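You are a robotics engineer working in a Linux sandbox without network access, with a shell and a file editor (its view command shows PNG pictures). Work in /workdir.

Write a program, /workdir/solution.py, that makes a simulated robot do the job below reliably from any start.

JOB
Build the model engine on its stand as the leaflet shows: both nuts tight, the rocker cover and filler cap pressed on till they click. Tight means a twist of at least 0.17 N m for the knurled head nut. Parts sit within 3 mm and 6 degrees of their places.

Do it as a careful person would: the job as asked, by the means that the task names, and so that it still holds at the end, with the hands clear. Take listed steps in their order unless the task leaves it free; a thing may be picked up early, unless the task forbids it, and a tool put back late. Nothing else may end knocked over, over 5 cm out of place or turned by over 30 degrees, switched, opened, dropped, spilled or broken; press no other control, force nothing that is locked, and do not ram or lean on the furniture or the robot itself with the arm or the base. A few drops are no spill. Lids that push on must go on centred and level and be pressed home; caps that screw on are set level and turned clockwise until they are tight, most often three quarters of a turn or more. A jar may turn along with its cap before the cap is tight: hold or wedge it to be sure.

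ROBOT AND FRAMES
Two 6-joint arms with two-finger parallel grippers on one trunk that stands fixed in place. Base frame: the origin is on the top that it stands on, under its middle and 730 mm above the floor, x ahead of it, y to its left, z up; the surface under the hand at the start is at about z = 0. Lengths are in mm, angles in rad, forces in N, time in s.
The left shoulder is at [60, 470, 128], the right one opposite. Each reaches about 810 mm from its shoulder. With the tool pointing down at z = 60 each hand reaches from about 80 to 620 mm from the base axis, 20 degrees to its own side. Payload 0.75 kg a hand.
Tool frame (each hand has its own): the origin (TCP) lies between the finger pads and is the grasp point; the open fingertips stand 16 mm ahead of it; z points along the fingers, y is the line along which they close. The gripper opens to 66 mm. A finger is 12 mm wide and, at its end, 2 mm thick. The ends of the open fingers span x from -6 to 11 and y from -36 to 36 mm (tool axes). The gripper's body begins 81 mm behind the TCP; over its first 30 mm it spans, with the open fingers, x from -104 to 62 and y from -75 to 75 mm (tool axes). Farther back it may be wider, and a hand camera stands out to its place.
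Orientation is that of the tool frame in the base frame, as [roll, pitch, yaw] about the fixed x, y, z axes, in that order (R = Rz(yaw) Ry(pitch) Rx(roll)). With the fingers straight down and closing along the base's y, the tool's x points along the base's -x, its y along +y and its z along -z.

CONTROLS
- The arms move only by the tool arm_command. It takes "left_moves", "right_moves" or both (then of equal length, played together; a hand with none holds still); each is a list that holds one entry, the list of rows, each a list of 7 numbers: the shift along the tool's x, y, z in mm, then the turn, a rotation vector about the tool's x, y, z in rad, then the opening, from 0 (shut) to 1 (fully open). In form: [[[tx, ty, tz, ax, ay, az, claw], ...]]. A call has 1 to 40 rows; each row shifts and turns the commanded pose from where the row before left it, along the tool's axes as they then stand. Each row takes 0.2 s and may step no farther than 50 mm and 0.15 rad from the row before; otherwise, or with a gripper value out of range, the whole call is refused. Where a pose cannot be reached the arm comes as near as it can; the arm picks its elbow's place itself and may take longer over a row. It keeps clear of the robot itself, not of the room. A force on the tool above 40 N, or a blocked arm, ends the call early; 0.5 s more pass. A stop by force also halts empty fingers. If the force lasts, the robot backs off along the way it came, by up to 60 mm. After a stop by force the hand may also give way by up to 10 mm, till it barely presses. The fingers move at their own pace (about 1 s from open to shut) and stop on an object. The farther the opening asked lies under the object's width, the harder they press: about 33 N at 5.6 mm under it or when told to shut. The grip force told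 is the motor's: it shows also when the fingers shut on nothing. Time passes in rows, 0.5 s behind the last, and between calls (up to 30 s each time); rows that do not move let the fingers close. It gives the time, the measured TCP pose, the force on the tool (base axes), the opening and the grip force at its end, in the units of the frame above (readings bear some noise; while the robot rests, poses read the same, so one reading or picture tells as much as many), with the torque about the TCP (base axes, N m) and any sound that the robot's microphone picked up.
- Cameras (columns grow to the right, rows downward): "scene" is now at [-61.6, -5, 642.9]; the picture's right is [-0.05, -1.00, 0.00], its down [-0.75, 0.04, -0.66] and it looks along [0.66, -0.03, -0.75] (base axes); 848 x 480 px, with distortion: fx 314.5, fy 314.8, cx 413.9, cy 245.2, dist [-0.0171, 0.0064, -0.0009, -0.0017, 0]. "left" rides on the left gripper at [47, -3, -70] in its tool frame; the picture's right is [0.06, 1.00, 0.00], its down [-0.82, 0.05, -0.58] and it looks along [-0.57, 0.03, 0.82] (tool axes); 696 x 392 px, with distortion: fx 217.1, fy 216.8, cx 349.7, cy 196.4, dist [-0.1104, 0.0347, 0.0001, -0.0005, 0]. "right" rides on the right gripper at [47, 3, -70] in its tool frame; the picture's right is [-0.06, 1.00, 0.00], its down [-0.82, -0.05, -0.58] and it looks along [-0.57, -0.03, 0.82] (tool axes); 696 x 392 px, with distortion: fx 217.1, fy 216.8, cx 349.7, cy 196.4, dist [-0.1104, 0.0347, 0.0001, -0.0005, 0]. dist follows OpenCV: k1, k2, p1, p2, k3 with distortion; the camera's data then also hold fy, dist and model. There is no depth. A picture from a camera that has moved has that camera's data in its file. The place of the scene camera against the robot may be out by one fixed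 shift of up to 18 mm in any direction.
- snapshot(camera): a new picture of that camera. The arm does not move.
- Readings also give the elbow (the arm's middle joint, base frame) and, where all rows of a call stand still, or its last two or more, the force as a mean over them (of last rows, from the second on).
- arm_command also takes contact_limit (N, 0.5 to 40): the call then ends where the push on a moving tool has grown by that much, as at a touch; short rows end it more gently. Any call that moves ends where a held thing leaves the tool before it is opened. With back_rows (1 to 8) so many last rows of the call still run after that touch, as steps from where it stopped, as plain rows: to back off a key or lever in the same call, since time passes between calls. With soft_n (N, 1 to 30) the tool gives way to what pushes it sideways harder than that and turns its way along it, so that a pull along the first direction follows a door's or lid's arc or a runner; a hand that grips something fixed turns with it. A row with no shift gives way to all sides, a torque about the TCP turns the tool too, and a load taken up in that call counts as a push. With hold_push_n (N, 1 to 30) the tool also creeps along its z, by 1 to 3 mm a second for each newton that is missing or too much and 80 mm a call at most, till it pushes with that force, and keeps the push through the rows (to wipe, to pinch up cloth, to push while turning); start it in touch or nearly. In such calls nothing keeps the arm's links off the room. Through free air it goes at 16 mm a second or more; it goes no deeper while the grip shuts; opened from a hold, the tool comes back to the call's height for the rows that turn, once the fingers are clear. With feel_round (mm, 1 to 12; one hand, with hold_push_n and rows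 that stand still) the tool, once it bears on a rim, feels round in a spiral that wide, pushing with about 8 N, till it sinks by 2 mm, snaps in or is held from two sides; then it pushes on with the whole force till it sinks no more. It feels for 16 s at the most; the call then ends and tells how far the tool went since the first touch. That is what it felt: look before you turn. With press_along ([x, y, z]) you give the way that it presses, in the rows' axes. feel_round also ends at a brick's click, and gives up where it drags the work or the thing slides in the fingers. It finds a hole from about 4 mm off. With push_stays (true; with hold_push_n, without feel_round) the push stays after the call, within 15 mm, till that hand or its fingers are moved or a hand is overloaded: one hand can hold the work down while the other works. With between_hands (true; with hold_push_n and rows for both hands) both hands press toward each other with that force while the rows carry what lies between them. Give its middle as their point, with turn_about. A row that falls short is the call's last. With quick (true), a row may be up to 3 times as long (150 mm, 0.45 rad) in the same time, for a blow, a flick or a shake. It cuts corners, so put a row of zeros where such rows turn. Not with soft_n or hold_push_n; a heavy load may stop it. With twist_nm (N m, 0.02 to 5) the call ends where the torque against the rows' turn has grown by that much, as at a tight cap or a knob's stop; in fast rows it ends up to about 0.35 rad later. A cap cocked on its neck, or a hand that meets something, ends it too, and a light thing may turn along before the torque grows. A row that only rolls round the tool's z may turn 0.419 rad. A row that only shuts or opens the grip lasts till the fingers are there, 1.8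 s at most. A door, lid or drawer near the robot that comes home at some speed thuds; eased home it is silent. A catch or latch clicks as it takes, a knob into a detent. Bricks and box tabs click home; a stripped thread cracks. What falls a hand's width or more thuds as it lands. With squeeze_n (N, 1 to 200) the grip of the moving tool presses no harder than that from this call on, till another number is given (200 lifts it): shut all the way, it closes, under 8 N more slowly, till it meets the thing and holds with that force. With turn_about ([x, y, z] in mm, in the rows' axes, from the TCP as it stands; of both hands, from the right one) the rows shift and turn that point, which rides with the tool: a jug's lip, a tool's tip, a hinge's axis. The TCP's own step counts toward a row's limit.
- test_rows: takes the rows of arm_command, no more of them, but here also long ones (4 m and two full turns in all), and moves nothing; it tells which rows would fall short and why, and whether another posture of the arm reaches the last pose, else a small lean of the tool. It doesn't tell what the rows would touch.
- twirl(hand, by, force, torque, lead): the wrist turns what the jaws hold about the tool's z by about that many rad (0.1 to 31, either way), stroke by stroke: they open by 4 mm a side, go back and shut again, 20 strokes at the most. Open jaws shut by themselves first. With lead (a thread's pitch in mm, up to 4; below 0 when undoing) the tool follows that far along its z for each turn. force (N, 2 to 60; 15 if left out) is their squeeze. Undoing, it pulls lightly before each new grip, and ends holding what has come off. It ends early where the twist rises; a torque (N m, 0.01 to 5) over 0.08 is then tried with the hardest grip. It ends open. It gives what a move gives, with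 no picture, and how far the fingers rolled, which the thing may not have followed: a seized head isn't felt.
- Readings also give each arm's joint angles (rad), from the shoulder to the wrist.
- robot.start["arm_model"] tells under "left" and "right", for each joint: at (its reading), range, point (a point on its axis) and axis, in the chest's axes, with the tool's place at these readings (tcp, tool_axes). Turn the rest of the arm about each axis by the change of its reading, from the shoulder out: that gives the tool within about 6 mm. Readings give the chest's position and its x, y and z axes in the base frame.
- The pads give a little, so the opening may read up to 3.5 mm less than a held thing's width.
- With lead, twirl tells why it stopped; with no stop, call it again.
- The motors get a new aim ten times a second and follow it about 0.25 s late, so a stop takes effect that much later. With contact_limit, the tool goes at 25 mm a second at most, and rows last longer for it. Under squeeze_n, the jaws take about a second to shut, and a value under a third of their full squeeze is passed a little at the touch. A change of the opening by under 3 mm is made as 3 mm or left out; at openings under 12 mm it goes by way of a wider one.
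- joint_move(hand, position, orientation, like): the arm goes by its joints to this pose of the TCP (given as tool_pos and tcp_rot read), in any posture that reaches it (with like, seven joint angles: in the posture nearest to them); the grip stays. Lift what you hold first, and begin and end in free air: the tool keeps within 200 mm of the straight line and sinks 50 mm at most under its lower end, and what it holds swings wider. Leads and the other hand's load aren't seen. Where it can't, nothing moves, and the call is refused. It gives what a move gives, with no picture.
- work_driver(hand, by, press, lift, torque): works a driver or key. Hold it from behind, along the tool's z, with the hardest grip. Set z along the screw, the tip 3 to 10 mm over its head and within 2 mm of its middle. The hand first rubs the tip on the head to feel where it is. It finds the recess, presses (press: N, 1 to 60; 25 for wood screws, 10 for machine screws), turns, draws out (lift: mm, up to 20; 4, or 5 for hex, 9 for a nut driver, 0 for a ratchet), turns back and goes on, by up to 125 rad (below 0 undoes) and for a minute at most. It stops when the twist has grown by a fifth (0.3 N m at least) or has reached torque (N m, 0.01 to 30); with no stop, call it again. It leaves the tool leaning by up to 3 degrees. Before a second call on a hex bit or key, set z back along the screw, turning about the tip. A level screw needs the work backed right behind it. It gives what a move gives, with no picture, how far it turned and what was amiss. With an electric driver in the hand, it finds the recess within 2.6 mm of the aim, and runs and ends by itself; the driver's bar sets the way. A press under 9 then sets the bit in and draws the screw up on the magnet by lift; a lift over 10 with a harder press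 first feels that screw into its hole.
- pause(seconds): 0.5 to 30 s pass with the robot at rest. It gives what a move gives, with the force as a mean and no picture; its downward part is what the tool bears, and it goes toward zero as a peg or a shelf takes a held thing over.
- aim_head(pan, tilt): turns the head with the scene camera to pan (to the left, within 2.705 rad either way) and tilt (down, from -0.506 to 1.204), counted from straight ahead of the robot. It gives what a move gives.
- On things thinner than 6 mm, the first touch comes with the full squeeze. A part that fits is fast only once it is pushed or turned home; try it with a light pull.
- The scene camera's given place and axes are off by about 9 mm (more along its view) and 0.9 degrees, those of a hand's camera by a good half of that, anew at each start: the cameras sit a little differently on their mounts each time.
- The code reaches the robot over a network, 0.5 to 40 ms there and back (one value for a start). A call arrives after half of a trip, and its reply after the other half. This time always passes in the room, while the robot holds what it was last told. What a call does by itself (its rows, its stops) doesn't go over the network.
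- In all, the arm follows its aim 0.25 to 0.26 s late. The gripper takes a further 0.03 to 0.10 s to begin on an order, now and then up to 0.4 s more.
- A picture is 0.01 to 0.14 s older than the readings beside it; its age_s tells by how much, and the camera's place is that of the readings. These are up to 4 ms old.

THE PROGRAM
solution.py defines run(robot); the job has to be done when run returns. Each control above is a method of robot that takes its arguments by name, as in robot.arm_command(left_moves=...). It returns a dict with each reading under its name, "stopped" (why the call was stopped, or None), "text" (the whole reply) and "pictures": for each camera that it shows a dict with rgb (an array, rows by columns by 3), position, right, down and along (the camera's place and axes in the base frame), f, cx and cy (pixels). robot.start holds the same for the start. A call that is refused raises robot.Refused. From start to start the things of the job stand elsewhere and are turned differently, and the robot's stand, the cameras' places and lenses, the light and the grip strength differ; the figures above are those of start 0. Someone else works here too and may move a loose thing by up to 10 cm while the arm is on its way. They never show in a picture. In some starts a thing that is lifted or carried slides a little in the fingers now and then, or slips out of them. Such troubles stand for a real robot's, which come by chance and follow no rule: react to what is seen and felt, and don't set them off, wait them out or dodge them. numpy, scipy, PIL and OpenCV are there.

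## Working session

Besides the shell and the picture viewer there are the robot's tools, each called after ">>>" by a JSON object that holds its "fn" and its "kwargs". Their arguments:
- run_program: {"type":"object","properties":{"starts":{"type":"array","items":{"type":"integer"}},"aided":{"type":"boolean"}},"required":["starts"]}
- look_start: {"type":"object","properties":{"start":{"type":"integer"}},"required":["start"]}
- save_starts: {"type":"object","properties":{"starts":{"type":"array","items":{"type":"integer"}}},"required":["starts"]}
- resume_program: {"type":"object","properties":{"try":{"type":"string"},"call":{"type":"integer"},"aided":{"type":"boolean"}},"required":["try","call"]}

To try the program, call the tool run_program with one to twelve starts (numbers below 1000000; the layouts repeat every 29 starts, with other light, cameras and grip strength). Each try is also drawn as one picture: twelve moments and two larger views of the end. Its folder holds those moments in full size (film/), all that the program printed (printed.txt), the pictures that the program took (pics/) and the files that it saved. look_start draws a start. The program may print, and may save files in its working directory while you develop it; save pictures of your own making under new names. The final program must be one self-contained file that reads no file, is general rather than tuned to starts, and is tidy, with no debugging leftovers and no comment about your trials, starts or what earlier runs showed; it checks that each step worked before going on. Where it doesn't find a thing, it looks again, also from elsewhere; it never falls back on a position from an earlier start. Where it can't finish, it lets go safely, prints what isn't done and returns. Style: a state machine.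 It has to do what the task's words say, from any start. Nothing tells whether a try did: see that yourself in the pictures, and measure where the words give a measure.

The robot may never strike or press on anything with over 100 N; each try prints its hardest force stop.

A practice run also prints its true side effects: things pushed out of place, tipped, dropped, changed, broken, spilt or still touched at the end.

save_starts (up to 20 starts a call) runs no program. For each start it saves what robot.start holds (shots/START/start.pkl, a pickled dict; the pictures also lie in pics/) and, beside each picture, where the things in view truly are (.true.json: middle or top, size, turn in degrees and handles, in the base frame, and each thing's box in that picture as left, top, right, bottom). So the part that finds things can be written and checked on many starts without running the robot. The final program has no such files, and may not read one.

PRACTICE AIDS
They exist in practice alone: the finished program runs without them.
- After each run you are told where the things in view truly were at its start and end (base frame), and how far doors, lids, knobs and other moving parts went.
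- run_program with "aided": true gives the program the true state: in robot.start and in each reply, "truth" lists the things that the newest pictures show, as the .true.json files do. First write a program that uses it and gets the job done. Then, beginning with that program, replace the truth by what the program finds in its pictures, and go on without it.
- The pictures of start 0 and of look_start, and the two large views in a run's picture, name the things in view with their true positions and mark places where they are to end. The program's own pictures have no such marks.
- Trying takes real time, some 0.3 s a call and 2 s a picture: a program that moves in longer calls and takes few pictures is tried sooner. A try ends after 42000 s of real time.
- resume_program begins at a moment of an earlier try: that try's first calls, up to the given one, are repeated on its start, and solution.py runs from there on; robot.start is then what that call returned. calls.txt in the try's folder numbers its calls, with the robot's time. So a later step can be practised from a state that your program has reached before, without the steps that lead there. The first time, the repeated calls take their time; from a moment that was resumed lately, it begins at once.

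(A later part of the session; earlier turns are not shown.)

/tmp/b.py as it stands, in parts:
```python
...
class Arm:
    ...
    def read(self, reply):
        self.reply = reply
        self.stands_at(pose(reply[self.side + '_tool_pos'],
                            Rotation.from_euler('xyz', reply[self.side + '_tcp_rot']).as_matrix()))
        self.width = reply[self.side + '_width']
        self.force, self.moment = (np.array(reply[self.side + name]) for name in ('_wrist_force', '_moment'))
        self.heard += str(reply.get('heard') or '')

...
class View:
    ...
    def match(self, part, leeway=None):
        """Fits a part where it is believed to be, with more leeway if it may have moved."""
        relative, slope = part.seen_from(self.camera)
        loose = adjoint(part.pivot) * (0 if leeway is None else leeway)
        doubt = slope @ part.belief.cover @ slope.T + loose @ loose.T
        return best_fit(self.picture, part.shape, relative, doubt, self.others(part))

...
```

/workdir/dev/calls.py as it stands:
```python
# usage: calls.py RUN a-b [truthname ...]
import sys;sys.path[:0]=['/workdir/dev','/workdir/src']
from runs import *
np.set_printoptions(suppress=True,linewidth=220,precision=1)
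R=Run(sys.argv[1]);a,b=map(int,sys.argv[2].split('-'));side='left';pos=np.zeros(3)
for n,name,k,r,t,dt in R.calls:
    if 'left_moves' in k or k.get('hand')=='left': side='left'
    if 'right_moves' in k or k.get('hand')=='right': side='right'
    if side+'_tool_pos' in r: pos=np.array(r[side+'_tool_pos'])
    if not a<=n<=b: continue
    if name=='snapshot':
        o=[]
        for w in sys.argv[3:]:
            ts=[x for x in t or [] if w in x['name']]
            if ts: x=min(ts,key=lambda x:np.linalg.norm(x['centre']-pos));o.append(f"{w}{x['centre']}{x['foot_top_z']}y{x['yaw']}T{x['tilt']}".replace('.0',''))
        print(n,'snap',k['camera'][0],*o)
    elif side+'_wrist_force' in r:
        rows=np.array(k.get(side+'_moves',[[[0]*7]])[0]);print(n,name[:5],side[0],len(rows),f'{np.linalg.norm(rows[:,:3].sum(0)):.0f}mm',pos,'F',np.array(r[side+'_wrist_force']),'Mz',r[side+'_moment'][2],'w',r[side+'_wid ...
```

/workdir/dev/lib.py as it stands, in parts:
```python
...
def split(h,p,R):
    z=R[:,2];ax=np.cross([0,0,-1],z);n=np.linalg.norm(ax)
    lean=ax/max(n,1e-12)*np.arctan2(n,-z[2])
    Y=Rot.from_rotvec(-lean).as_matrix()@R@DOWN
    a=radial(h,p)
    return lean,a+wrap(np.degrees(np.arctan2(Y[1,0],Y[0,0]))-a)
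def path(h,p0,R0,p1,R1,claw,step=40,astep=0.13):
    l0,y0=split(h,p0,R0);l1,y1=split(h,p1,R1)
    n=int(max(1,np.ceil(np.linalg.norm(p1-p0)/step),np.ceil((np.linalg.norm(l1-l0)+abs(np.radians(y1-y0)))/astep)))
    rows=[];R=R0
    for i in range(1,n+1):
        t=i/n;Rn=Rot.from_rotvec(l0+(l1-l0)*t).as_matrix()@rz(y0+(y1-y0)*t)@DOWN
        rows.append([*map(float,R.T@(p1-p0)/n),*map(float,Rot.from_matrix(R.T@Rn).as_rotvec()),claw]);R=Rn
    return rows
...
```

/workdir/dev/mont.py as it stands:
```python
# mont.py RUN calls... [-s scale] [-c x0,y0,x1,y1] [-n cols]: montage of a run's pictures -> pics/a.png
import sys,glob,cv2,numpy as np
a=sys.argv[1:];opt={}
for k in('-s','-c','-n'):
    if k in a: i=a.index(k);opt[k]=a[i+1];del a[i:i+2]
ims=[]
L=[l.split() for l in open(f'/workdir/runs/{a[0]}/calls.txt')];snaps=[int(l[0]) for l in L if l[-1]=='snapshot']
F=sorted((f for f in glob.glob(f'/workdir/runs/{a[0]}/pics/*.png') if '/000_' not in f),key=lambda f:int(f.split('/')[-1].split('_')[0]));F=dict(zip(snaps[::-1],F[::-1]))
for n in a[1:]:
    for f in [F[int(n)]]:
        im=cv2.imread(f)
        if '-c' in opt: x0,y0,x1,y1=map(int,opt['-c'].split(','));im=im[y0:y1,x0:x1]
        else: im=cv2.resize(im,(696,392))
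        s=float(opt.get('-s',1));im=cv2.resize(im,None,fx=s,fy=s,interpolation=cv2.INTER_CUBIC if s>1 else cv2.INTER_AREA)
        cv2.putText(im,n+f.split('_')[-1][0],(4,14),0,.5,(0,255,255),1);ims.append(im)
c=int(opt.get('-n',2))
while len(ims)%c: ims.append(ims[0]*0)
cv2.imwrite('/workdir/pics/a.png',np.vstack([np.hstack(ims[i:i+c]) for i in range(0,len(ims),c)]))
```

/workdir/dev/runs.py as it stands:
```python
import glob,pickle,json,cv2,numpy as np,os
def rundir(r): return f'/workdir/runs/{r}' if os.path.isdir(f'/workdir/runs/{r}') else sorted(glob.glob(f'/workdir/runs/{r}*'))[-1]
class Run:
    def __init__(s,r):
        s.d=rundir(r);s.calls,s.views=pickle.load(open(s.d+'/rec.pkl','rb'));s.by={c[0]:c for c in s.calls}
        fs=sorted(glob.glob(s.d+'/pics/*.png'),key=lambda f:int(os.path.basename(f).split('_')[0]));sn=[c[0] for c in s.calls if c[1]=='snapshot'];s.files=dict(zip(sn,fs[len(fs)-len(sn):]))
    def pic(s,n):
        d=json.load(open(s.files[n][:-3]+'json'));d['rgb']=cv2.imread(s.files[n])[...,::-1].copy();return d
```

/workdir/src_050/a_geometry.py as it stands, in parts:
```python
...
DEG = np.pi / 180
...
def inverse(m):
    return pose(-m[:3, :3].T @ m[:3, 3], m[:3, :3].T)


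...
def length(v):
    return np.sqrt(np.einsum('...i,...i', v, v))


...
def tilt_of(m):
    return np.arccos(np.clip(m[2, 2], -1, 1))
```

```bash
cd /workdir && python3 dev/calls.py 051_start347 438-450 head; python3 dev/calls.py 051_start318 430-482 head | grep snap;  python3 dev/mont.py 051_start347 443 445 -c 200,120,500,320 -s 2; cp pics/a.png /tmp/a1.png; python3 dev/mont.py 051_start318 436 456 476 481 -c 200,120,500,320 -s 2; python3 -c "
import cv2,numpy as np
cv2.imwrite('/workdir/pics/a.png',np.vstack([cv2.imread('/workdir/pics/a.png'),cv2.imread('/tmp/a1.png')]))"
```

```text
438 snap r head[456, -260, 28][9, 47]y-89T0
439 arm_c r 4 17mm [ 454.2 -266.4   51.6] F [1.7 1.4 1. ] Mz -0.06 w 33.0  
440 snap r head[456, -260, 28][9, 47]y-89T0
441 arm_c r 3 8mm [ 453.4 -264.    45.4] F [1.2 0.2 1.8] Mz -0.01 w 33.0  
442 arm_c r 2 8mm [ 452.4 -264.5   45. ] F [-1.3 -0.5 -1.1] Mz -0.06 w 22.6  
443 snap r head[454, -260, 28][9, 47]y-88T0
444 arm_c r 6 43mm [ 452.4 -264.5   77.8] F [-0.1  0.2 -4.3] Mz -0.06 w 22.6  
445 snap r head[454, -260, 61][41, 80]y-88T0
446 arm_c r 24 278mm [276.1 -42.4 195. ] F [-2.7 -6.8 -2.7] Mz -0.07 w 22.6  
447 snap r head[266, -39, 179][159, 199]y55T1
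448 snap s head[266, -39, 179][159, 199]y55T1
449 arm_c r 4 9mm [277.4 -42.3 195. ] F [2.1 4.3 0.1] Mz -0.05 w 22.6  
450 snap r head[268, -39, 179][159, 199]y55T1
431 snap r head[456, -260, 28][9, 47]y-89T0
433 snap r head[456, -260, 28][9, 47]y-89T0
436 snap r head[457, -260, 28][9, 47]y-88T0
445 snap s head[301, -406, 16][9, 23]y41T0
447 snap r head[455, -260, 28][9, 47]y-89T0
449 snap r head[455, -260, 28][9, 47]y-89T0
451 snap r head[455, -260, 28][9, 47]y-89T0
454 snap r head[456, -260, 28][9, 47]y-89T0
456 snap r head[456, -261, 62][43, 81]y-89T0
465 snap s head[301, -406, 16][9, 23]y41T0
467 snap r head[432, -205, 28][9, 47]y-59T0
469 snap r head[432, -205, 28][9, 47]y-59T0
471 snap r head[432, -205, 28][9, 47]y-59T0
474 snap r head[432, -204, 28][9, 47]y-59T0
476 snap r head[432, -204, 63][43, 82]y-59T0
478 snap r head[266, -38, 178][158, 198]y55T1
479 snap s head[266, -38, 178][158, 198]y55T1
481 snap r head[267, -39, 177][158, 197]y56T1
```

View /workdir/pics/a.png

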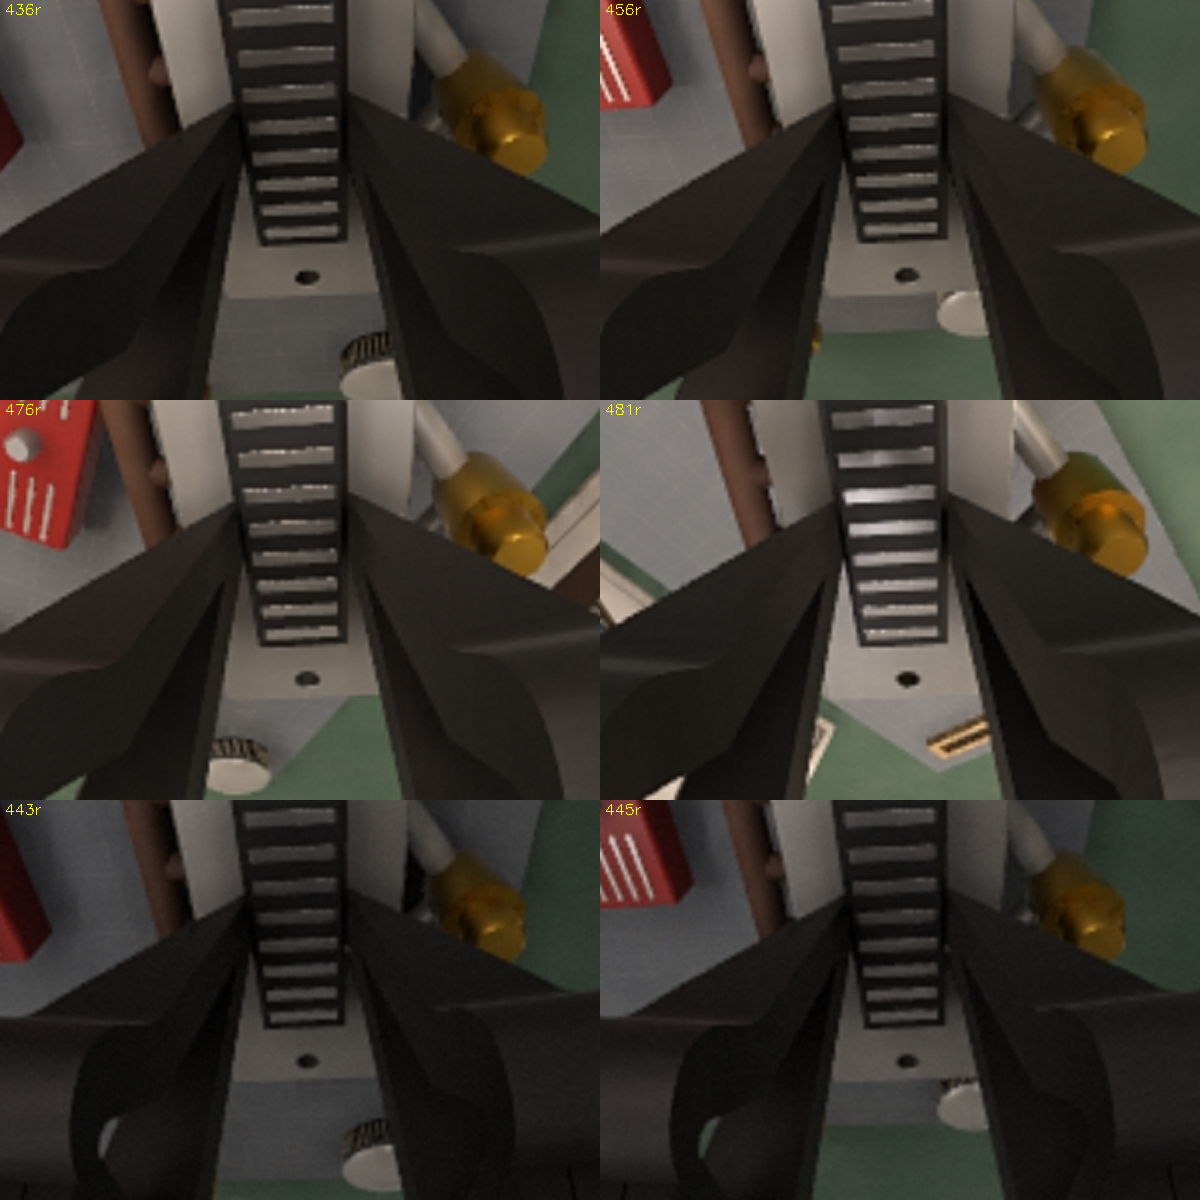

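```bash
cd /workdir && sed -n 1,215p src/h_world.py
```

```text
from g_arm import *
# ----------------------------------------------------------------------------
# The world: where the parts are believed to be, kept up to date by looking
# ----------------------------------------------------------------------------


NUDGED, SHIFTED = spread((3, 3, 0.3), (0.2, 0.2, 2)), spread((30, 30, 0.5), (0.3, 0.3, 10))
ROLLED = spread((4, 4, 1), (1, 1, 4))


class Part(Frame):
    need = 0.4  # the share of its edges that has to agree with a picture

    def __init__(self, belief, kind):
        super().__init__(belief)
        self.kind, self.name = kind, kind.name
        self.found = self.mounted = False
        self.oversize = Oversize(belief, 0.25 / np.ptp(kind.shape.rows[:, :3], axis=0).max())

    def seen_from(self, camera):
        """The pose at which its shape should show, and its twist for a change of each state."""
        relative, slope = self.belief.between(camera, self)
        nearer = inverse(relative)[:3, 3] - self.kind.height / 2 * Z
        slope[:3, self.oversize.slots] += nearer[:, None]
        return relative @ pose(self.oversize.share * nearer), slope

    def seat_at(self, spot, sigma):
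        self.put(self.parent, self.kind.most_like(spot, self.local), sigma)
        self.mounted = True

    @property
    def shape(self):
        return self.mounted and self.kind.sunk or self.kind.shape_at(self.world)

    @property
    def middle(self):
        return apply(self.world, self.kind.height / 2 * Z)

    @property
    def pivot(self):
        """The axes in which it has leeway: those of the fingertips that hold it, or level ones on the table."""
        if self.held:
            return inverse(self.local) @ pose(12 * Z)
        return pose(self.kind.height / 2 * Z, self.world[:3, :3].T) if self.parent is GROUND else np.eye(4)

    @property
    def held(self):
        return isinstance(self.parent, TrueTool)


class View:
    """A picture with the camera that took it."""

    def __init__(self, world, camera, data):
        self.world, self.camera, self.picture = world, camera, Picture(data)
        self.fits = {}
        into = inverse(camera.world)
        for arm in world.arms:
            tool = into @ arm.tool.world
            pieces = [apply(tool, finger_points(arm.width, side)) for side in (-1, 1)]
            if arm.camera is not camera:
                pieces += [apply(tool, corners) for corners in PALM.pieces()]
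                joints = apply(into, arm.linkage.chain(arm.motors)[1])
                pieces += [(joints[i:i + 2, None] + lattice(*[(-28, 28)] * 3)).reshape(-1, 3) for i in (1, 2)]
            for corners in pieces:
                self.picture.paint(self.picture.blocked, corners, 4)

    def others(self, part):
        into = inverse(self.camera.world)
        open_host = part.parent if part and part.kind.sunk else None
        return [(other.shape, into @ other.world, 1.0) for other in self.world.present()
                if other not in (part, open_host)]

    def match(self, part, leeway=None):
        """Fits a part where it is believed to be, with more leeway if it may have moved."""
        relative, slope = part.seen_from(self.camera)
        loose = adjoint(part.pivot) * (0 if leeway is None else leeway)
        doubt = slope @ part.belief.cover @ slope.T + loose @ loose.T
        return best_fit(self.picture, part.shape, relative, doubt, self.others(part))

    def vouched_for(self, part):
        """Whether a large part that is mounted on it shows clearly where it should."""
        fits = (self.match(other) for other in self.world.present() if other.parent is part and other.kind.spans_studs)
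        return any(fit.count > 50 and fit.share > 0.7 and fit.surprise < 3 for fit in fits)

    def shows(self, part):
        return part in self.fits and self.fits[part].good

    def track(self, part, leeway=None, need=0.0):
        """Takes in where a part shows, and tells whether it did."""
        fit, moved = self.match(part), False
        if leeway is not None and fit.count >= Fit.FEWEST and (fit.share < 0.7 or fit.surprise > 4):
            loose = self.match(part, leeway)
            better = loose.share > (0.93 if fit.surprise > 4.5 else 1.35 if part.held else 1.15) * fit.share
            telling = loose.count >= max(0.5 * fit.count, min(40, fit.outline.facing / 4))
            if better and telling and not self.vouched_for(part):
                fit, moved = loose, True
        self.fits[part] = fit
        fit.good = bool(fit.share > max(need, part.need) + 0.1 * (fit.surprise > 4.5))
        if not fit.good:
            return False
        belief = self.world.belief
        if moved:
            part.loosen(leeway, part.pivot)
        if fit.surprise > 4.5:
            belief.cover[part.slots, part.slots] += np.outer(fit.shift, fit.shift) / 4
            self.camera.loosen(spread(0.05, 0.03))
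            self.camera.parent.relax()
        belief.update(part.seen_from(self.camera)[1], fit.weight, fit.pull)
        return True


class World:
    def __init__(self, robot):
        self.robot, self.belief = robot, Belief()
        self.arms = [Arm(robot, side, self.belief) for side in ('left', 'right')]
        self.scene, self.whites = Frame(self.belief), {}
        self.board, self.leaflet, self.stand = (Part(self.belief, kind) for kind in (BOARD, LEAFLET, STAND))
        self.parts = [Part(self.belief, kind) for kind in KINDS for _ in kind.seats]
        for arm in self.arms:
            self.check_mount(arm, robot.start['pictures'][arm.side])

    def present(self):
        return [part for part in [self.stand] + self.parts if part.found or part.mounted]

    def named(self, name):
        return next(part for part in [self.stand] + self.parts if part.name == name)

    def check_mount(self, arm, data):
        """Learns how a hand camera really sits from where its own fingers show."""
        relative, slope = self.belief.between(arm.camera, arm.tool)
        fit = best_fit(Picture(data), fingers_shape(arm.width), relative, slope @ self.belief.cover @ slope.T, ())
        if fit.share > 0.6:
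            self.belief.update(slope, fit.weight, fit.pull)
        return fit.share > 0.6

    def view(self, arm=None):
        name = arm.side if arm else 'scene'
        data = self.robot.snapshot(camera=name)['pictures'][name]
        if arm:
            arm.stands_at(camera_pose(data) @ inverse(arm.mount))
        return View(self, arm.camera if arm else self.scene, data)

    def look(self, arm, *focus):
        """Takes a picture, and takes in the parts in focus, each with its leeway, and then the large ones nearby."""
        view = self.view(arm)
        for sought in focus:
            view.track(*sought)
        for part in self.present():
            near = arm is None or length(part.middle - view.camera.world[:3, 3]) < 300
            if near and part.kind.ways != ROUND and not part.held and part not in view.fits:
                view.track(part, None, 0.5)
        return view

    def floor_at(self, place):
        return BOARD_TOP * (np.abs(apply(inverse(self.board.world), place)[..., :2]) < BOARD_HALF).all(-1)

    def edge_near(self, place):
        """The way out over the board's nearest edge, and how far beyond it a place lies."""
        local = apply(inverse(self.board.world), place)[:2]
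        beyond = np.abs(local) - BOARD_HALF
        return self.board.world[:3, beyond.argmax()] * np.sign(local[beyond.argmax()]), beyond.max()
```

```bash
cd /workdir && cat src/m_job.py; sed -n 420,470p src/l_handling.py
```

```text
from l_handling import *
# ----------------------------------------------------------------------------
# The job, as a state machine: each state does one thing and names the next
# ----------------------------------------------------------------------------


class Job:
    MOST_SETBACKS, MOST_MOVES, MOST_PLACES, MOST_STROKES = 5, 10, 45, 16

    def __init__(self, robot):
        self.robot, self.world = robot, World(robot)
        self.scout = Scout(self.world)
        self.steps = [(kind, seat) for kind in KINDS for seat in kind.seats]
        self.handling, self.trouble = None, ''
        self.setbacks = self.moves = self.drags = self.strokes = 0

    def run(self, state):
        while state:
            try:
                state = state()
            except (Setback, Stopped, self.robot.Refused) as trouble:
                print('Setback:', trouble)
                self.trouble, self.setbacks = str(trouble), self.setbacks + 1
                if state == self.finish:
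                    break
                state = self.recover if self.setbacks <= self.MOST_SETBACKS else self.finish
        if self.steps:
            print(f'Given up ({self.trouble}). Not done:', ', '.join(kind.name for kind, _ in self.steps))
        else:
            print('The engine is built.')

    def give_up(self, trouble):
        self.trouble = trouble
        return self.finish

    def survey(self):
        for arm in self.world.arms:
            arm.take_aim(arm.linkage.angles(PARKED[arm.side]))
        for pan in (0.0, 0.25, -0.25):
            self.scout.survey(pan)
            if self.world.stand.found and self.world.named('radiator').found:
                break
        return self.calibrate if self.world.stand.found else self.give_up('the stand was not found')

    def calibrate(self):
        for arm in self.world.arms:
            if not arm.calibrated:
                park(self.world, arm)
                if self.scout.calibrate(arm) < 4:
                    raise Setback(f'the {arm.side} camera did not see the parts')
                arm.calibrated = True
        return self.search

    def search(self):
        if self.scout.missing(large=True):
            park(self.world)
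            self.scout.survey(0.15 * (self.setbacks % 3 - 1))
        if not self.world.stand.found:
            raise Setback('the stand was not found')
        self.scout.search(self.MOST_PLACES)
        if not self.loose_parts():
            raise Setback(f'no {self.steps[0][0].name} was found')
        return self.choose

    def loose_parts(self):
        return [part for part in self.world.present() if part.kind is self.steps[0][0] and not part.mounted]

    def choose(self):
        if not self.steps:
            return self.finish
        world, (kind, seat), self.handling = self.world, self.steps[0], None
        if not self.loose_parts() or not world.stand.found:
            return self.search
        self.moves += 1
        if self.moves > self.MOST_MOVES:
            return self.give_up(f'the {kind.name} could not be brought to its place')
        move = StandPlanner(world).next_move(0.8 + 0.1 * self.drags) if kind is KINDS[0] else Move()
        if not move.arm:
            place = world.named(kind.host).world @ pose(seat)
            for part in sorted(self.loose_parts(), key=lambda part: (round(tilt_of(part.world)), part.middle[0])):
                move = Planner(world, part, place).next_move()
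                if move.arm:
                    break
            else:
                for part in self.loose_parts():
                    part.found = False
                raise Setback(f'the {kind.name} is out of reach')
        self.handling, self.strokes = Handling(world, move, seat), 0
        return self.pick

    def pick(self):
        handling = self.handling
        if not handling.reach():
            return self.choose if handling.part.found else self.search
        handling.take()
        if handling.kind is STAND:
            return self.drag
        return self.insert if handling.move.mounts else self.set_down

    def drag(self):
        self.drags += 1
        self.handling.drag()
        return self.choose

    def set_down(self):
        self.handling.set_down()
        return self.choose if self.handling.part.found else self.search

    def insert(self):
        self.handling.carry()
        self.handling.insert()
        return self.fasten()

    def fasten(self):
        return {'piston': self.push, 'nut': self.screw}.get(self.handling.kind.name, self.check)

    def push(self):
        if not self.handling.push_piston():
            raise Setback('the piston stuck in its bore')
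        return self.check

    def screw(self):
        self.strokes += 1
        if self.strokes == 1:
            self.handling.face_nut()
        if self.strokes > self.MOST_STROKES:
            return self.give_up('the nut did not get tight')
        return self.tighten if self.handling.stroke(slowly=self.strokes > 5) or self.strokes > 9 else self.screw

    def tighten(self):
        return self.check if self.handling.tighten() else self.screw

    def check(self):
        """Sees that the part sits in its place; one that went home but does not show is sought on the table."""
        handling, part = self.handling, self.handling.part
        part.found = seen = handling.look_at_seat()
        if not seen:
            self.scout.search(5)
            if not part.mounted:
                raise Setback(f'the {part.name} fell off its seat')
        part.found = True
        if (seen and not handling.in_place()) or (part.kind.clicks and not handling.clicked):
            part.hand_to(GROUND)
            part.mounted = False
            raise Setback(f'the {part.name} is not home')
        if not seen:
            print(f'The {part.name} was felt to go home and is not on the table, but does not show on its seat.')
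        self.steps.pop(0)
        self.handling, self.setbacks, self.moves = None, 0, 0
        return self.choose

    def recover(self):
        """Frees the hands after a setback, and takes the job up again where it stands."""
        if not all(arm.calibrated for arm in self.world.arms):
            return self.calibrate if self.world.stand.found else self.survey
        handling = self.handling
        if handling is None:
            return self.search
        arm, part = handling.arm, handling.part
        arm.read(self.robot.pause(seconds=1.0))
        if part.held and part.kind is not STAND and arm.width > part.kind.width - 7:
            handling.get_clear()
            if part.kind.ways == ROUND or (self.setbacks % 2 == 0 and not part.kind.has_holder):
                handling.turn_back()
            return self.insert if handling.move.mounts else self.set_down
        arm.jaws(max(arm.opening, part.kind.width + 8))
        if part.held:
            handling.write_off()
        if part.mounted:
            return self.fasten()
        handling.rise(30)
        return self.choose if part.found else self.search

    def finish(self):
        """Puts down what is still in a hand, and takes the hands clear."""
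        handling = self.handling
        if handling and handling.part.held and handling.kind is STAND:
            handling.release(GROUND, WIDEST)
        elif handling and handling.part.held:
            handling.turn_back()
            handling.set_down()
        if self.world.board.found:
            park(self.world)


def run(robot):
    job = Job(robot)
    job.run(job.survey)
        self.take_nut(-2.4, 200)
        arm, twists, last = self.arm, [0.0], self.arm.aim[5] + 2.5
        arm.push(arm.tool.world, -8 * self.seat[:3, 2], TIP * Z)
        while arm.aim[5] < last and np.mean(twists[-2:]) < TIGHT and arm.width > self.kind.width - 6:
            if arm.roll(arm.aim[5] + np.clip(TIGHT - twists[-1], 0.04, 0.2 if twists[1:] else 0.1)):
                break
            twists.append(float(arm.moment[2] - np.median(self.idle_twists)))
            if twists[-1] > TIGHT / 2:
                last = min(last, arm.aim[5] + 0.9)
        print('   tighten', np.round(twists, 2).tolist())  # DEBUG
        arm.jaws(self.kind.width + 8)
        return np.mean(sorted(twists)[-2:]) >= TIGHT_ENOUGH
```

```bash
cd /workdir && cat dev/harness.py | head -90; cat dev/runs.py; cat dev/x_job.py
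```

```text
import sys,pickle,time,os,traceback,glob
import numpy as np
sys.path.append('/workdir/src')
import h_world as hw
np.set_printoptions(suppress=True,linewidth=220,precision=1)
class Rec:
    def __init__(s,robot,n=0):
        s._r=robot;s.Refused=robot.Refused;s.n=n;s.calls=[];s.views=[];s.truth=robot.start.get('truth') or [];s.start={k:v for k,v in robot.start.items() if k!='truth'};s.clock=robot.start.get('clock',0);s.t0=time.time()
    def __getattr__(s,name):
        if name.startswith('_'): raise AttributeError(name)
        def f(**k):
            s.n+=1;t0=time.time()
            try: r=dict(getattr(s._r,name)(**k))
            except s.Refused as e: print(f'  [{s.n}] REFUSED',name,e);raise
            t=r.pop('truth',None)
            if t and name=='snapshot': s.truth=t
            s.clock=r.get('clock',s.clock);s.calls.append((s.n,name,k,{a:b for a,b in r.items() if a!='pictures'},t,time.time()-t0))
            extra={a:b for a,b in r.items() if not a.startswith(('left','right','chest','head','clock','text','pictures','stopped','stops so','taken','every row'))}
            if r.get('stopped') or extra: print(f'  [{s.n}] {name}',r.get('stopped'),extra)
            return r
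        return f
    def __reduce__(s): return (current,())
REC=[None]
def current(): return REC[0]
_vi=hw.View.__init__
def vi(self,world,camera,data):
    _vi(self,world,camera,data);r=REC[0]
    if r is not None:
        flush();r.last=(r.n,'scene' if camera is world.scene else [a.side for a in world.arms if a.camera is camera][0],self)
def flush():
    r=REC[0];l=r.__dict__.pop('last',None)
    if l: r.views.append((l[0],l[1],[(p.name,f.outline.pixels.astype('f4'),getattr(f,'hits',None),f.share,f.surprise,f.relative,getattr(f,'good',None)) for p,f in l[2].fits.items() if f.count>=14],l[2].camera.world))
hw.View.__init__=vi
def fits(v): return ' '.join(f'{p.name[-6:]}:{f.count},{f.share:.2f},{f.surprise:.1f}'+('' if getattr(f,'good',1) else '!') for p,f in v.fits.items() if f.count>=14)
def checkpoint(obj): os.makedirs('ck',exist_ok=True);pickle.dump(obj,open(f'ck/{REC[0].n}.pkl','wb'))
def main(robot,body,resume=None):
    sys.stdout=open('log.txt','w',buffering=1);r=REC[0]=Rec(robot,resume[1] if resume else 0)
    try: body(r,pickle.load(open(f'/workdir/runs/{resume[0]}/ck/{resume[1]}.pkl','rb')) if resume else None)
    except Exception: traceback.print_exc(file=sys.stdout);print('CRASH',file=sys.__stdout__)
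    flush();pickle.dump((r.calls,r.views),open('rec.pkl','wb'));print('END',r.n,r.clock,round(time.time()-r.t0),round(time.process_time()))
import glob,pickle,json,cv2,numpy as np,os
def rundir(r): return f'/workdir/runs/{r}' if os.path.isdir(f'/workdir/runs/{r}') else sorted(glob.glob(f'/workdir/runs/{r}*'))[-1]
class Run:
    def __init__(s,r):
        s.d=rundir(r);s.calls,s.views=pickle.load(open(s.d+'/rec.pkl','rb'));s.by={c[0]:c for c in s.calls}
        fs=sorted(glob.glob(s.d+'/pics/*.png'),key=lambda f:int(os.path.basename(f).split('_')[0]));sn=[c[0] for c in s.calls if c[1]=='snapshot'];s.files=dict(zip(sn,fs[len(fs)-len(sn):]))
    def pic(s,n):
        d=json.load(open(s.files[n][:-3]+'json'));d['rgb']=cv2.imread(s.files[n])[...,::-1].copy();return d
from harness import *
from m_job import *
import harness,m_job
from mech import tname,tpose
def truth(p):
    r=REC[0];c=p.middle;ts=[t for t in r.truth if tname(t['name'])==p.name]
    me=f"me {apply(p.world,(-8*(p.name=='stand'),3.5*(p.name=='head'),p.kind.height/2))} z{p.world[2,3]:.1f} y{bearing(p.world[:3,0])/DEG:.1f} T{tilt_of(p.world)/DEG:.1f}"
    if not ts: return me
    t=min(ts,key=lambda t:length(t['centre']-c));return me+f" | true {t['centre']} {t['foot_top_z']} y{t['yaw']} T{t['tilt']}"
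_look=World.look
def look(s,arm,*focus):
    v=_look(s,arm,*focus);print(f'  [{REC[0].n}] look {arm.side[0] if arm else "s"}',fits(v));return v
World.look=look
_adopt=Scout.adopt
def adopt(s,v,b):
    p=_adopt(s,v,b);print(f'  ADOPT {p.name} {b.merit:.2f}',p.found,truth(p));return p
Scout.adopt=adopt
_insp=Scout.inspect
def inspect(s,place): print('  inspect',place.place);return _insp(s,place)
Scout.inspect=inspect
STOP=[None]
def wrapped(name):
    f=getattr(Job,name)
    def g(s):
        r=REC[0];h=s.handling
        if r.calls and r.calls[-1][1] in('snapshot','arm_command','pause','test_rows'): checkpoint((s,name))
        print(f'== [{r.n}] t={r.clock:.0f} real={time.time()-r.t0:.0f} {name.upper()}',s.steps[0][0].name if s.steps else '',truth(h.part) if h else '')
        if name=='pick': m=h.move;print(f'   move {h.part.name} {m.arm.side} cost {m.cost:.1f} mounts {m.mounts} lean {[round(180-tilt_of(e@m.grasp.tool)/DEG) for e in (m.start,m.goal)]} goal {m.goal[:3,3]} T{tilt_of(m.goal)/DEG:.0f}')
        if STOP[0] and STOP[0](s,name): print('STOPPED BY TEST');return None
        return f(s)
    g.__name__=name;setattr(Job,name,g)
for n in 'survey calibrate search choose pick drag set_down insert push screw tighten check recover finish review'.split():
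    if hasattr(Job,n): wrapped(n)
def relink(job):
    K={k.name:k for k in KINDS+[STAND,BOARD,LEAFLET]};w=job.world
    for p in w.parts+[w.stand,w.board,w.leaflet]: p.kind=K[p.name]
    for m in w.belief.members:
        if isinstance(getattr(m,'parent',None),Ground): m.parent=GROUND
    al=[(k,s) for k in KINDS for s in k.seats];job.steps=al[len(al)-len(job.steps):]
    if job.handling: job.handling.kind=job.handling.part.kind
    fresh=Job.__new__(Job)
    for k,v in getattr(Job,'DEV_DEFAULTS',{}).items(): job.__dict__.setdefault(k,v)
def body(robot,obj):
    job,name=obj or (Job(robot),'survey')
    if obj: relink(job)
    job.run(getattr(job,name))
    print('LEFT',[k.name for k,_ in job.steps],job.trouble,file=sys.__stdout__)
```

```bash
cd /workdir && cat > /tmp/g.py <<'E'
import sys;sys.path[:0]=['/workdir/dev','/workdir/src']
from runs import *
import re
R=Run('051_start318')
print(R.by[456][4][0])
E
python3 /tmp/g.py
```

```text
{'name': 'engine display stand', 'centre': [266.0, -49.0, 70.0], 'size': [208.0, 116.0, 121.0], 'yaw': 55.0, 'tilt': 0, 'foot_top_z': [9.0, 130.0]}
```

```bash
cd /workdir && cat > /tmp/g.py <<'E'
import sys;sys.path[:0]=['/workdir/dev','/workdir/src']
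from runs import *
import re
from a_geometry import *
np.set_printoptions(suppress=True,linewidth=220,precision=1)
tot={}
for d in sorted(glob.glob('/workdir/runs/0[345]*')):
    if not os.path.exists(d+'/rec.pkl') or not os.path.exists(d+'/log.txt'): continue
    if int(os.path.basename(d)[:3]) in (44,45,46,47,48,49): continue
    R=Run(os.path.basename(d));V={v[0]:v for v in R.views}
    L=open(d+'/log.txt').read().split('\n');out=[]
    cur=None
    for l in L:
        m=re.match(r'== \[(\d+)\] \S+ \S+ PICK (.*?) me',l)
        if m: cur=[m[2],[]];continue
        if cur is None: continue
        m=re.match(r'  \[(\d+)\] look ([lr])',l)
        if m:
            n=int(m[1]);side={'l':'left','r':'right'}[m[2]]
            k=n
            while side+'_finger_force' not in R.by.get(k,[0,0,0,{}])[3]: k-=1
            if R.by[k][3][side+'_finger_force']>5 and n in V:
                f=[x for x in V[n][2] if x[0]==cur[0]]
                if f: cur[1].append((n,f[0][5],f[0][3]))
        if 'align' in l or 'sink' in l or 'Setback' in l or 'drag' in l:
            name,fs=cur;cur=None
            if name=='stand' or len(fs)<2: continue
            tot[name]=tot.get(name,0)+1
            for a,b in zip(fs,fs[1:]):
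                dd=(inverse(a[1])@b[1])
                if length(dd[:3,3])>2.5 or b[2]<a[2]-0.25: out.append(f'{name}[{b[0]}]{dd[:3,3]} t{tilt_of(dd)/DEG:.0f} {a[2]:.2f}>{b[2]:.2f}')
    if out: print(os.path.basename(d),' | '.join(out))
print(tot)
E
python3 /tmp/g.py | cut -c1-400
```

```text
030_start100 air cleaner[1783][ 1.  -0.1  3.2] t3 0.54>0.61
030_start113 radiator[172][ -2.2  -0.1 -35.5] t1 0.40>0.50 | radiator[394][ -1.4   3.9 -36.3] t1 0.35>0.51 | radiator[462][  0.4   1.3 -37.2] t1 0.65>0.58 | radiator[466][ -0.6  -0.9 -25.6] t1 0.58>0.77
032_start107 head[547][-0.1 -0.  -3.6] t0 0.66>0.69 | exhaust stack[952][-7.9  3.7 -5.5] t10 0.48>0.55
032_start108 nut[925][ 0.   0.1 -0.7] t1 0.95>0.67 | filler cap[1165][-0.3  0.1  0.5] t0 0.97>0.70
032_start112 radiator[197][ 26.4 -11.9  49.2] t59 0.25>0.80 | radiator[228][  0.2  -0.5 -34.5] t0 0.61>0.77 | radiator[230][58.7 15.2 41.6] t88 0.77>0.64
035_start147 radiator[213][-0.2  0.8 -5.5] t0 0.85>0.86 | nut[1002][0.4 0.7 3.9] t1 0.93>0.36
037_start122 piston[436][ 6.9 -1.4 -4.1] t12 0.72>0.73 | piston[533][ 1.4  0.3 -2.1] t6 0.34>0.33
038_start117 piston[481][ 2.5  0.5 -0.6] t1 0.52>0.53 | air cleaner[944][ 0.1 -0.  -0. ] t0 0.77>0.49
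038_start122 piston[592][ 2.8 -4.6  0.4] t1 0.57>0.54 | air cleaner[1213][-0.  -0.   0.2] t0 0.85>0.55
039_start121 radiator[232][-5.6  0.3 -3. ] t4 0.75>0.93 | nut[738][-0.1  0.5 -2.9] t4 0.91>0.86
039_start144 piston[344][ 3.8  1.8 -2.6] t13 0.73>0.58 | filler cap[748][-0.1  0.1  0.2] t0 0.99>0.67
040_start119 block[169][ 0.5 -0.1 -4.7] t0 0.73>0.74 | head[511][-0.1  0.6 -4.5] t2 0.76>0.71 | air cleaner[931][ 0.  -0.4  0. ] t0 0.78>0.51
040_start124 nut[740][ 0.1 -0.2 -0.2] t0 0.91>0.63
040_start128 head[611][-0.3 -0.  -3. ] t1 0.74>0.74 | air cleaner[1068][ 0.2  0.  -0. ] t0 0.85>0.53
040_start135 nut[754][ 0.3  0.2 -1.1] t0 0.96>0.70
040_start138 nut[519][ 0.1 -0.  -0.7] t1 0.92>0.59 | nut[663][ 0.1 -0.3 -0.3] t1 0.90>0.54 | filler cap[808][ 0.  -0.1 -0.1] t4 0.95>0.62
040_start140 nut[652][ 0.  -0.  -0.5] t1 0.96>0.60
041_start124 radiator[100][ 1.  -0.6 -3.9] t1 0.83>0.83 | nut[766][0.1 0.  0.1] t0 0.74>0.48 | rocker cover[888][ 1.1  0.  -3.4] t1 0.85>0.74
041_start125 radiator[75][ 0.6 -0.  -6.4] t1 0.78>0.82
041_start127 head[525][-0.  -0.  -3.7] t0 0.81>0.75
041_start141 air cleaner[876][ 0.3  0.4 -0.6] t0 0.85>0.55
041_start146 piston[398][ 3.8  1.6 -0.5] t1 0.56>0.63 | piston[400][-2.3 -1.6  0.7] t1 0.63>0.70 | piston[503][ 3.5  0.9 -0.9] t2 0.50>0.48
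041_start149 head[480][-0.1 -0.2 -2.6] t1 0.78>0.76
042_start148 piston[519][ 0.  -0.2  0. ] t0 0.66>0.36 | piston[521][-5.6 -0.9 -1.4] t13 0.36>0.72 | piston[803][0.7 0.5 0. ] t2 0.80>0.52 | filler cap[1440][-1.9 -1.4  2. ] t11 0.71>0.95
042_start158 nut[1572][ 0.  -0.1 -0.1] t0 0.94>0.69 | nut[1838][-0.1 -0.2  0.8] t0 0.91>0.34
042_start159 piston[506][-0.1 -0.2 -2.9] t1 0.77>0.84 | piston[616][-2.4 -4.9  1.6] t6 0.60>0.59 | nut[1203][-0.2  0.2 -0.4] t0 0.95>0.62 | filler cap[1406][-0.3  0.3 -0.1] t0 0.95>0.67 | exhaust stack[1571][-3.4  0.1  0.1] t4 0.45>0.57
042_start163 piston[526][-4.   2.1 -1.2] t11 0.60>0.74 | piston[799][ 0.5 -0.2 -0.1] t0 0.78>0.51
042_start165 radiator[98][-0.6  0.2 -7.5] t9 0.74>0.78 | piston[837][-1.7  5.9 -1.2] t7 0.44>0.59 | piston[839][-1.8 -6.8  1.6] t6 0.59>0.70
042_start167 nut[1288][ 0.3 -0.  -0.1] t0 0.94>0.53
050_start210 radiator[85][-4.2  0.1 -3.7] t2 0.76>0.95 | exhaust stack[825][-1.6 -2.6  0.3] t3 0.66>0.70
050_start231 radiator[72][ 0.4  2.8 -3.3] t8 0.80>0.86 | piston[871][ 3.9 -7.7 -0.3] t4 0.50>0.67 | piston[873][-2.5  2.9 -0.6] t4 0.67>0.59 | gasket[952][ 0.1  0.  -3.5] t0 0.89>0.89 | rocker cover[1233][-0.4 -0.2 -3.7] t1 0.81>0.85 | filler cap[1260][ 0.1 -0.  -0.5] t0 0.95>0.69
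050_start235 radiator[108][ -0.2  -0.  -10.2] t1 0.56>0.78
050_start260 radiator[78][0.1 0.  5.9] t1 0.73>0.85
050_start263 head[672][-0.2 -0.1 -3.3] t1 0.78>0.70 | nut[968][-0.2 -0.3  0.6] t1 0.86>0.31 | nut[1022][-0.2 -0.6  2.5] t1 0.45>0.92
051_start301 rocker cover[890][ 0.1  0.  -3.1] t1 0.88>0.86 | exhaust stack[971][-1.4 -2.2 -0.4] t3 0.66>0.70
051_start306 nut[670][-0.1  0.3 -1. ] t0 0.81>0.50
051_start310 radiator[96][  1.3  -0.8 -13.8] t2 0.70>0.74 | block[429][ 0.6  0.2 -5. ] t0 0.73>0.80 | filler cap[1084][-0.2 -0.  -0.3] t0 0.96>0.53 | exhaust stack[1138][ 1.1 -0.4 -3.7] t1 0.53>0.62
051_start311 oil filter[154][ 0.3 -0.3 -6. ] t0 0.88>0.96
051_start318 radiator[74][-0.5  0.3 -4. ] t0 0.77>0.95 | piston[320][ 5.1 -2.4 -1.3] t6 0.73>0.61
051_start321 nut[961][-0.2 -0.4 -0.1] t0 0.81>0.30
051_start347 filler cap[723][-0.3  0.2  0.5] t0 0.99>0.56
051_start350 nut[957][2.1 4.4 6.1] t16 0.84>0.42
{'radiator': 84, 'oil filter': 88, 'block': 85, 'piston': 382, 'gasket': 73, 'head': 73, 'nut': 157, 'rocker cover': 75, 'filler cap': 65, 'exhaust stack': 71, 'air cleaner': 71}
```

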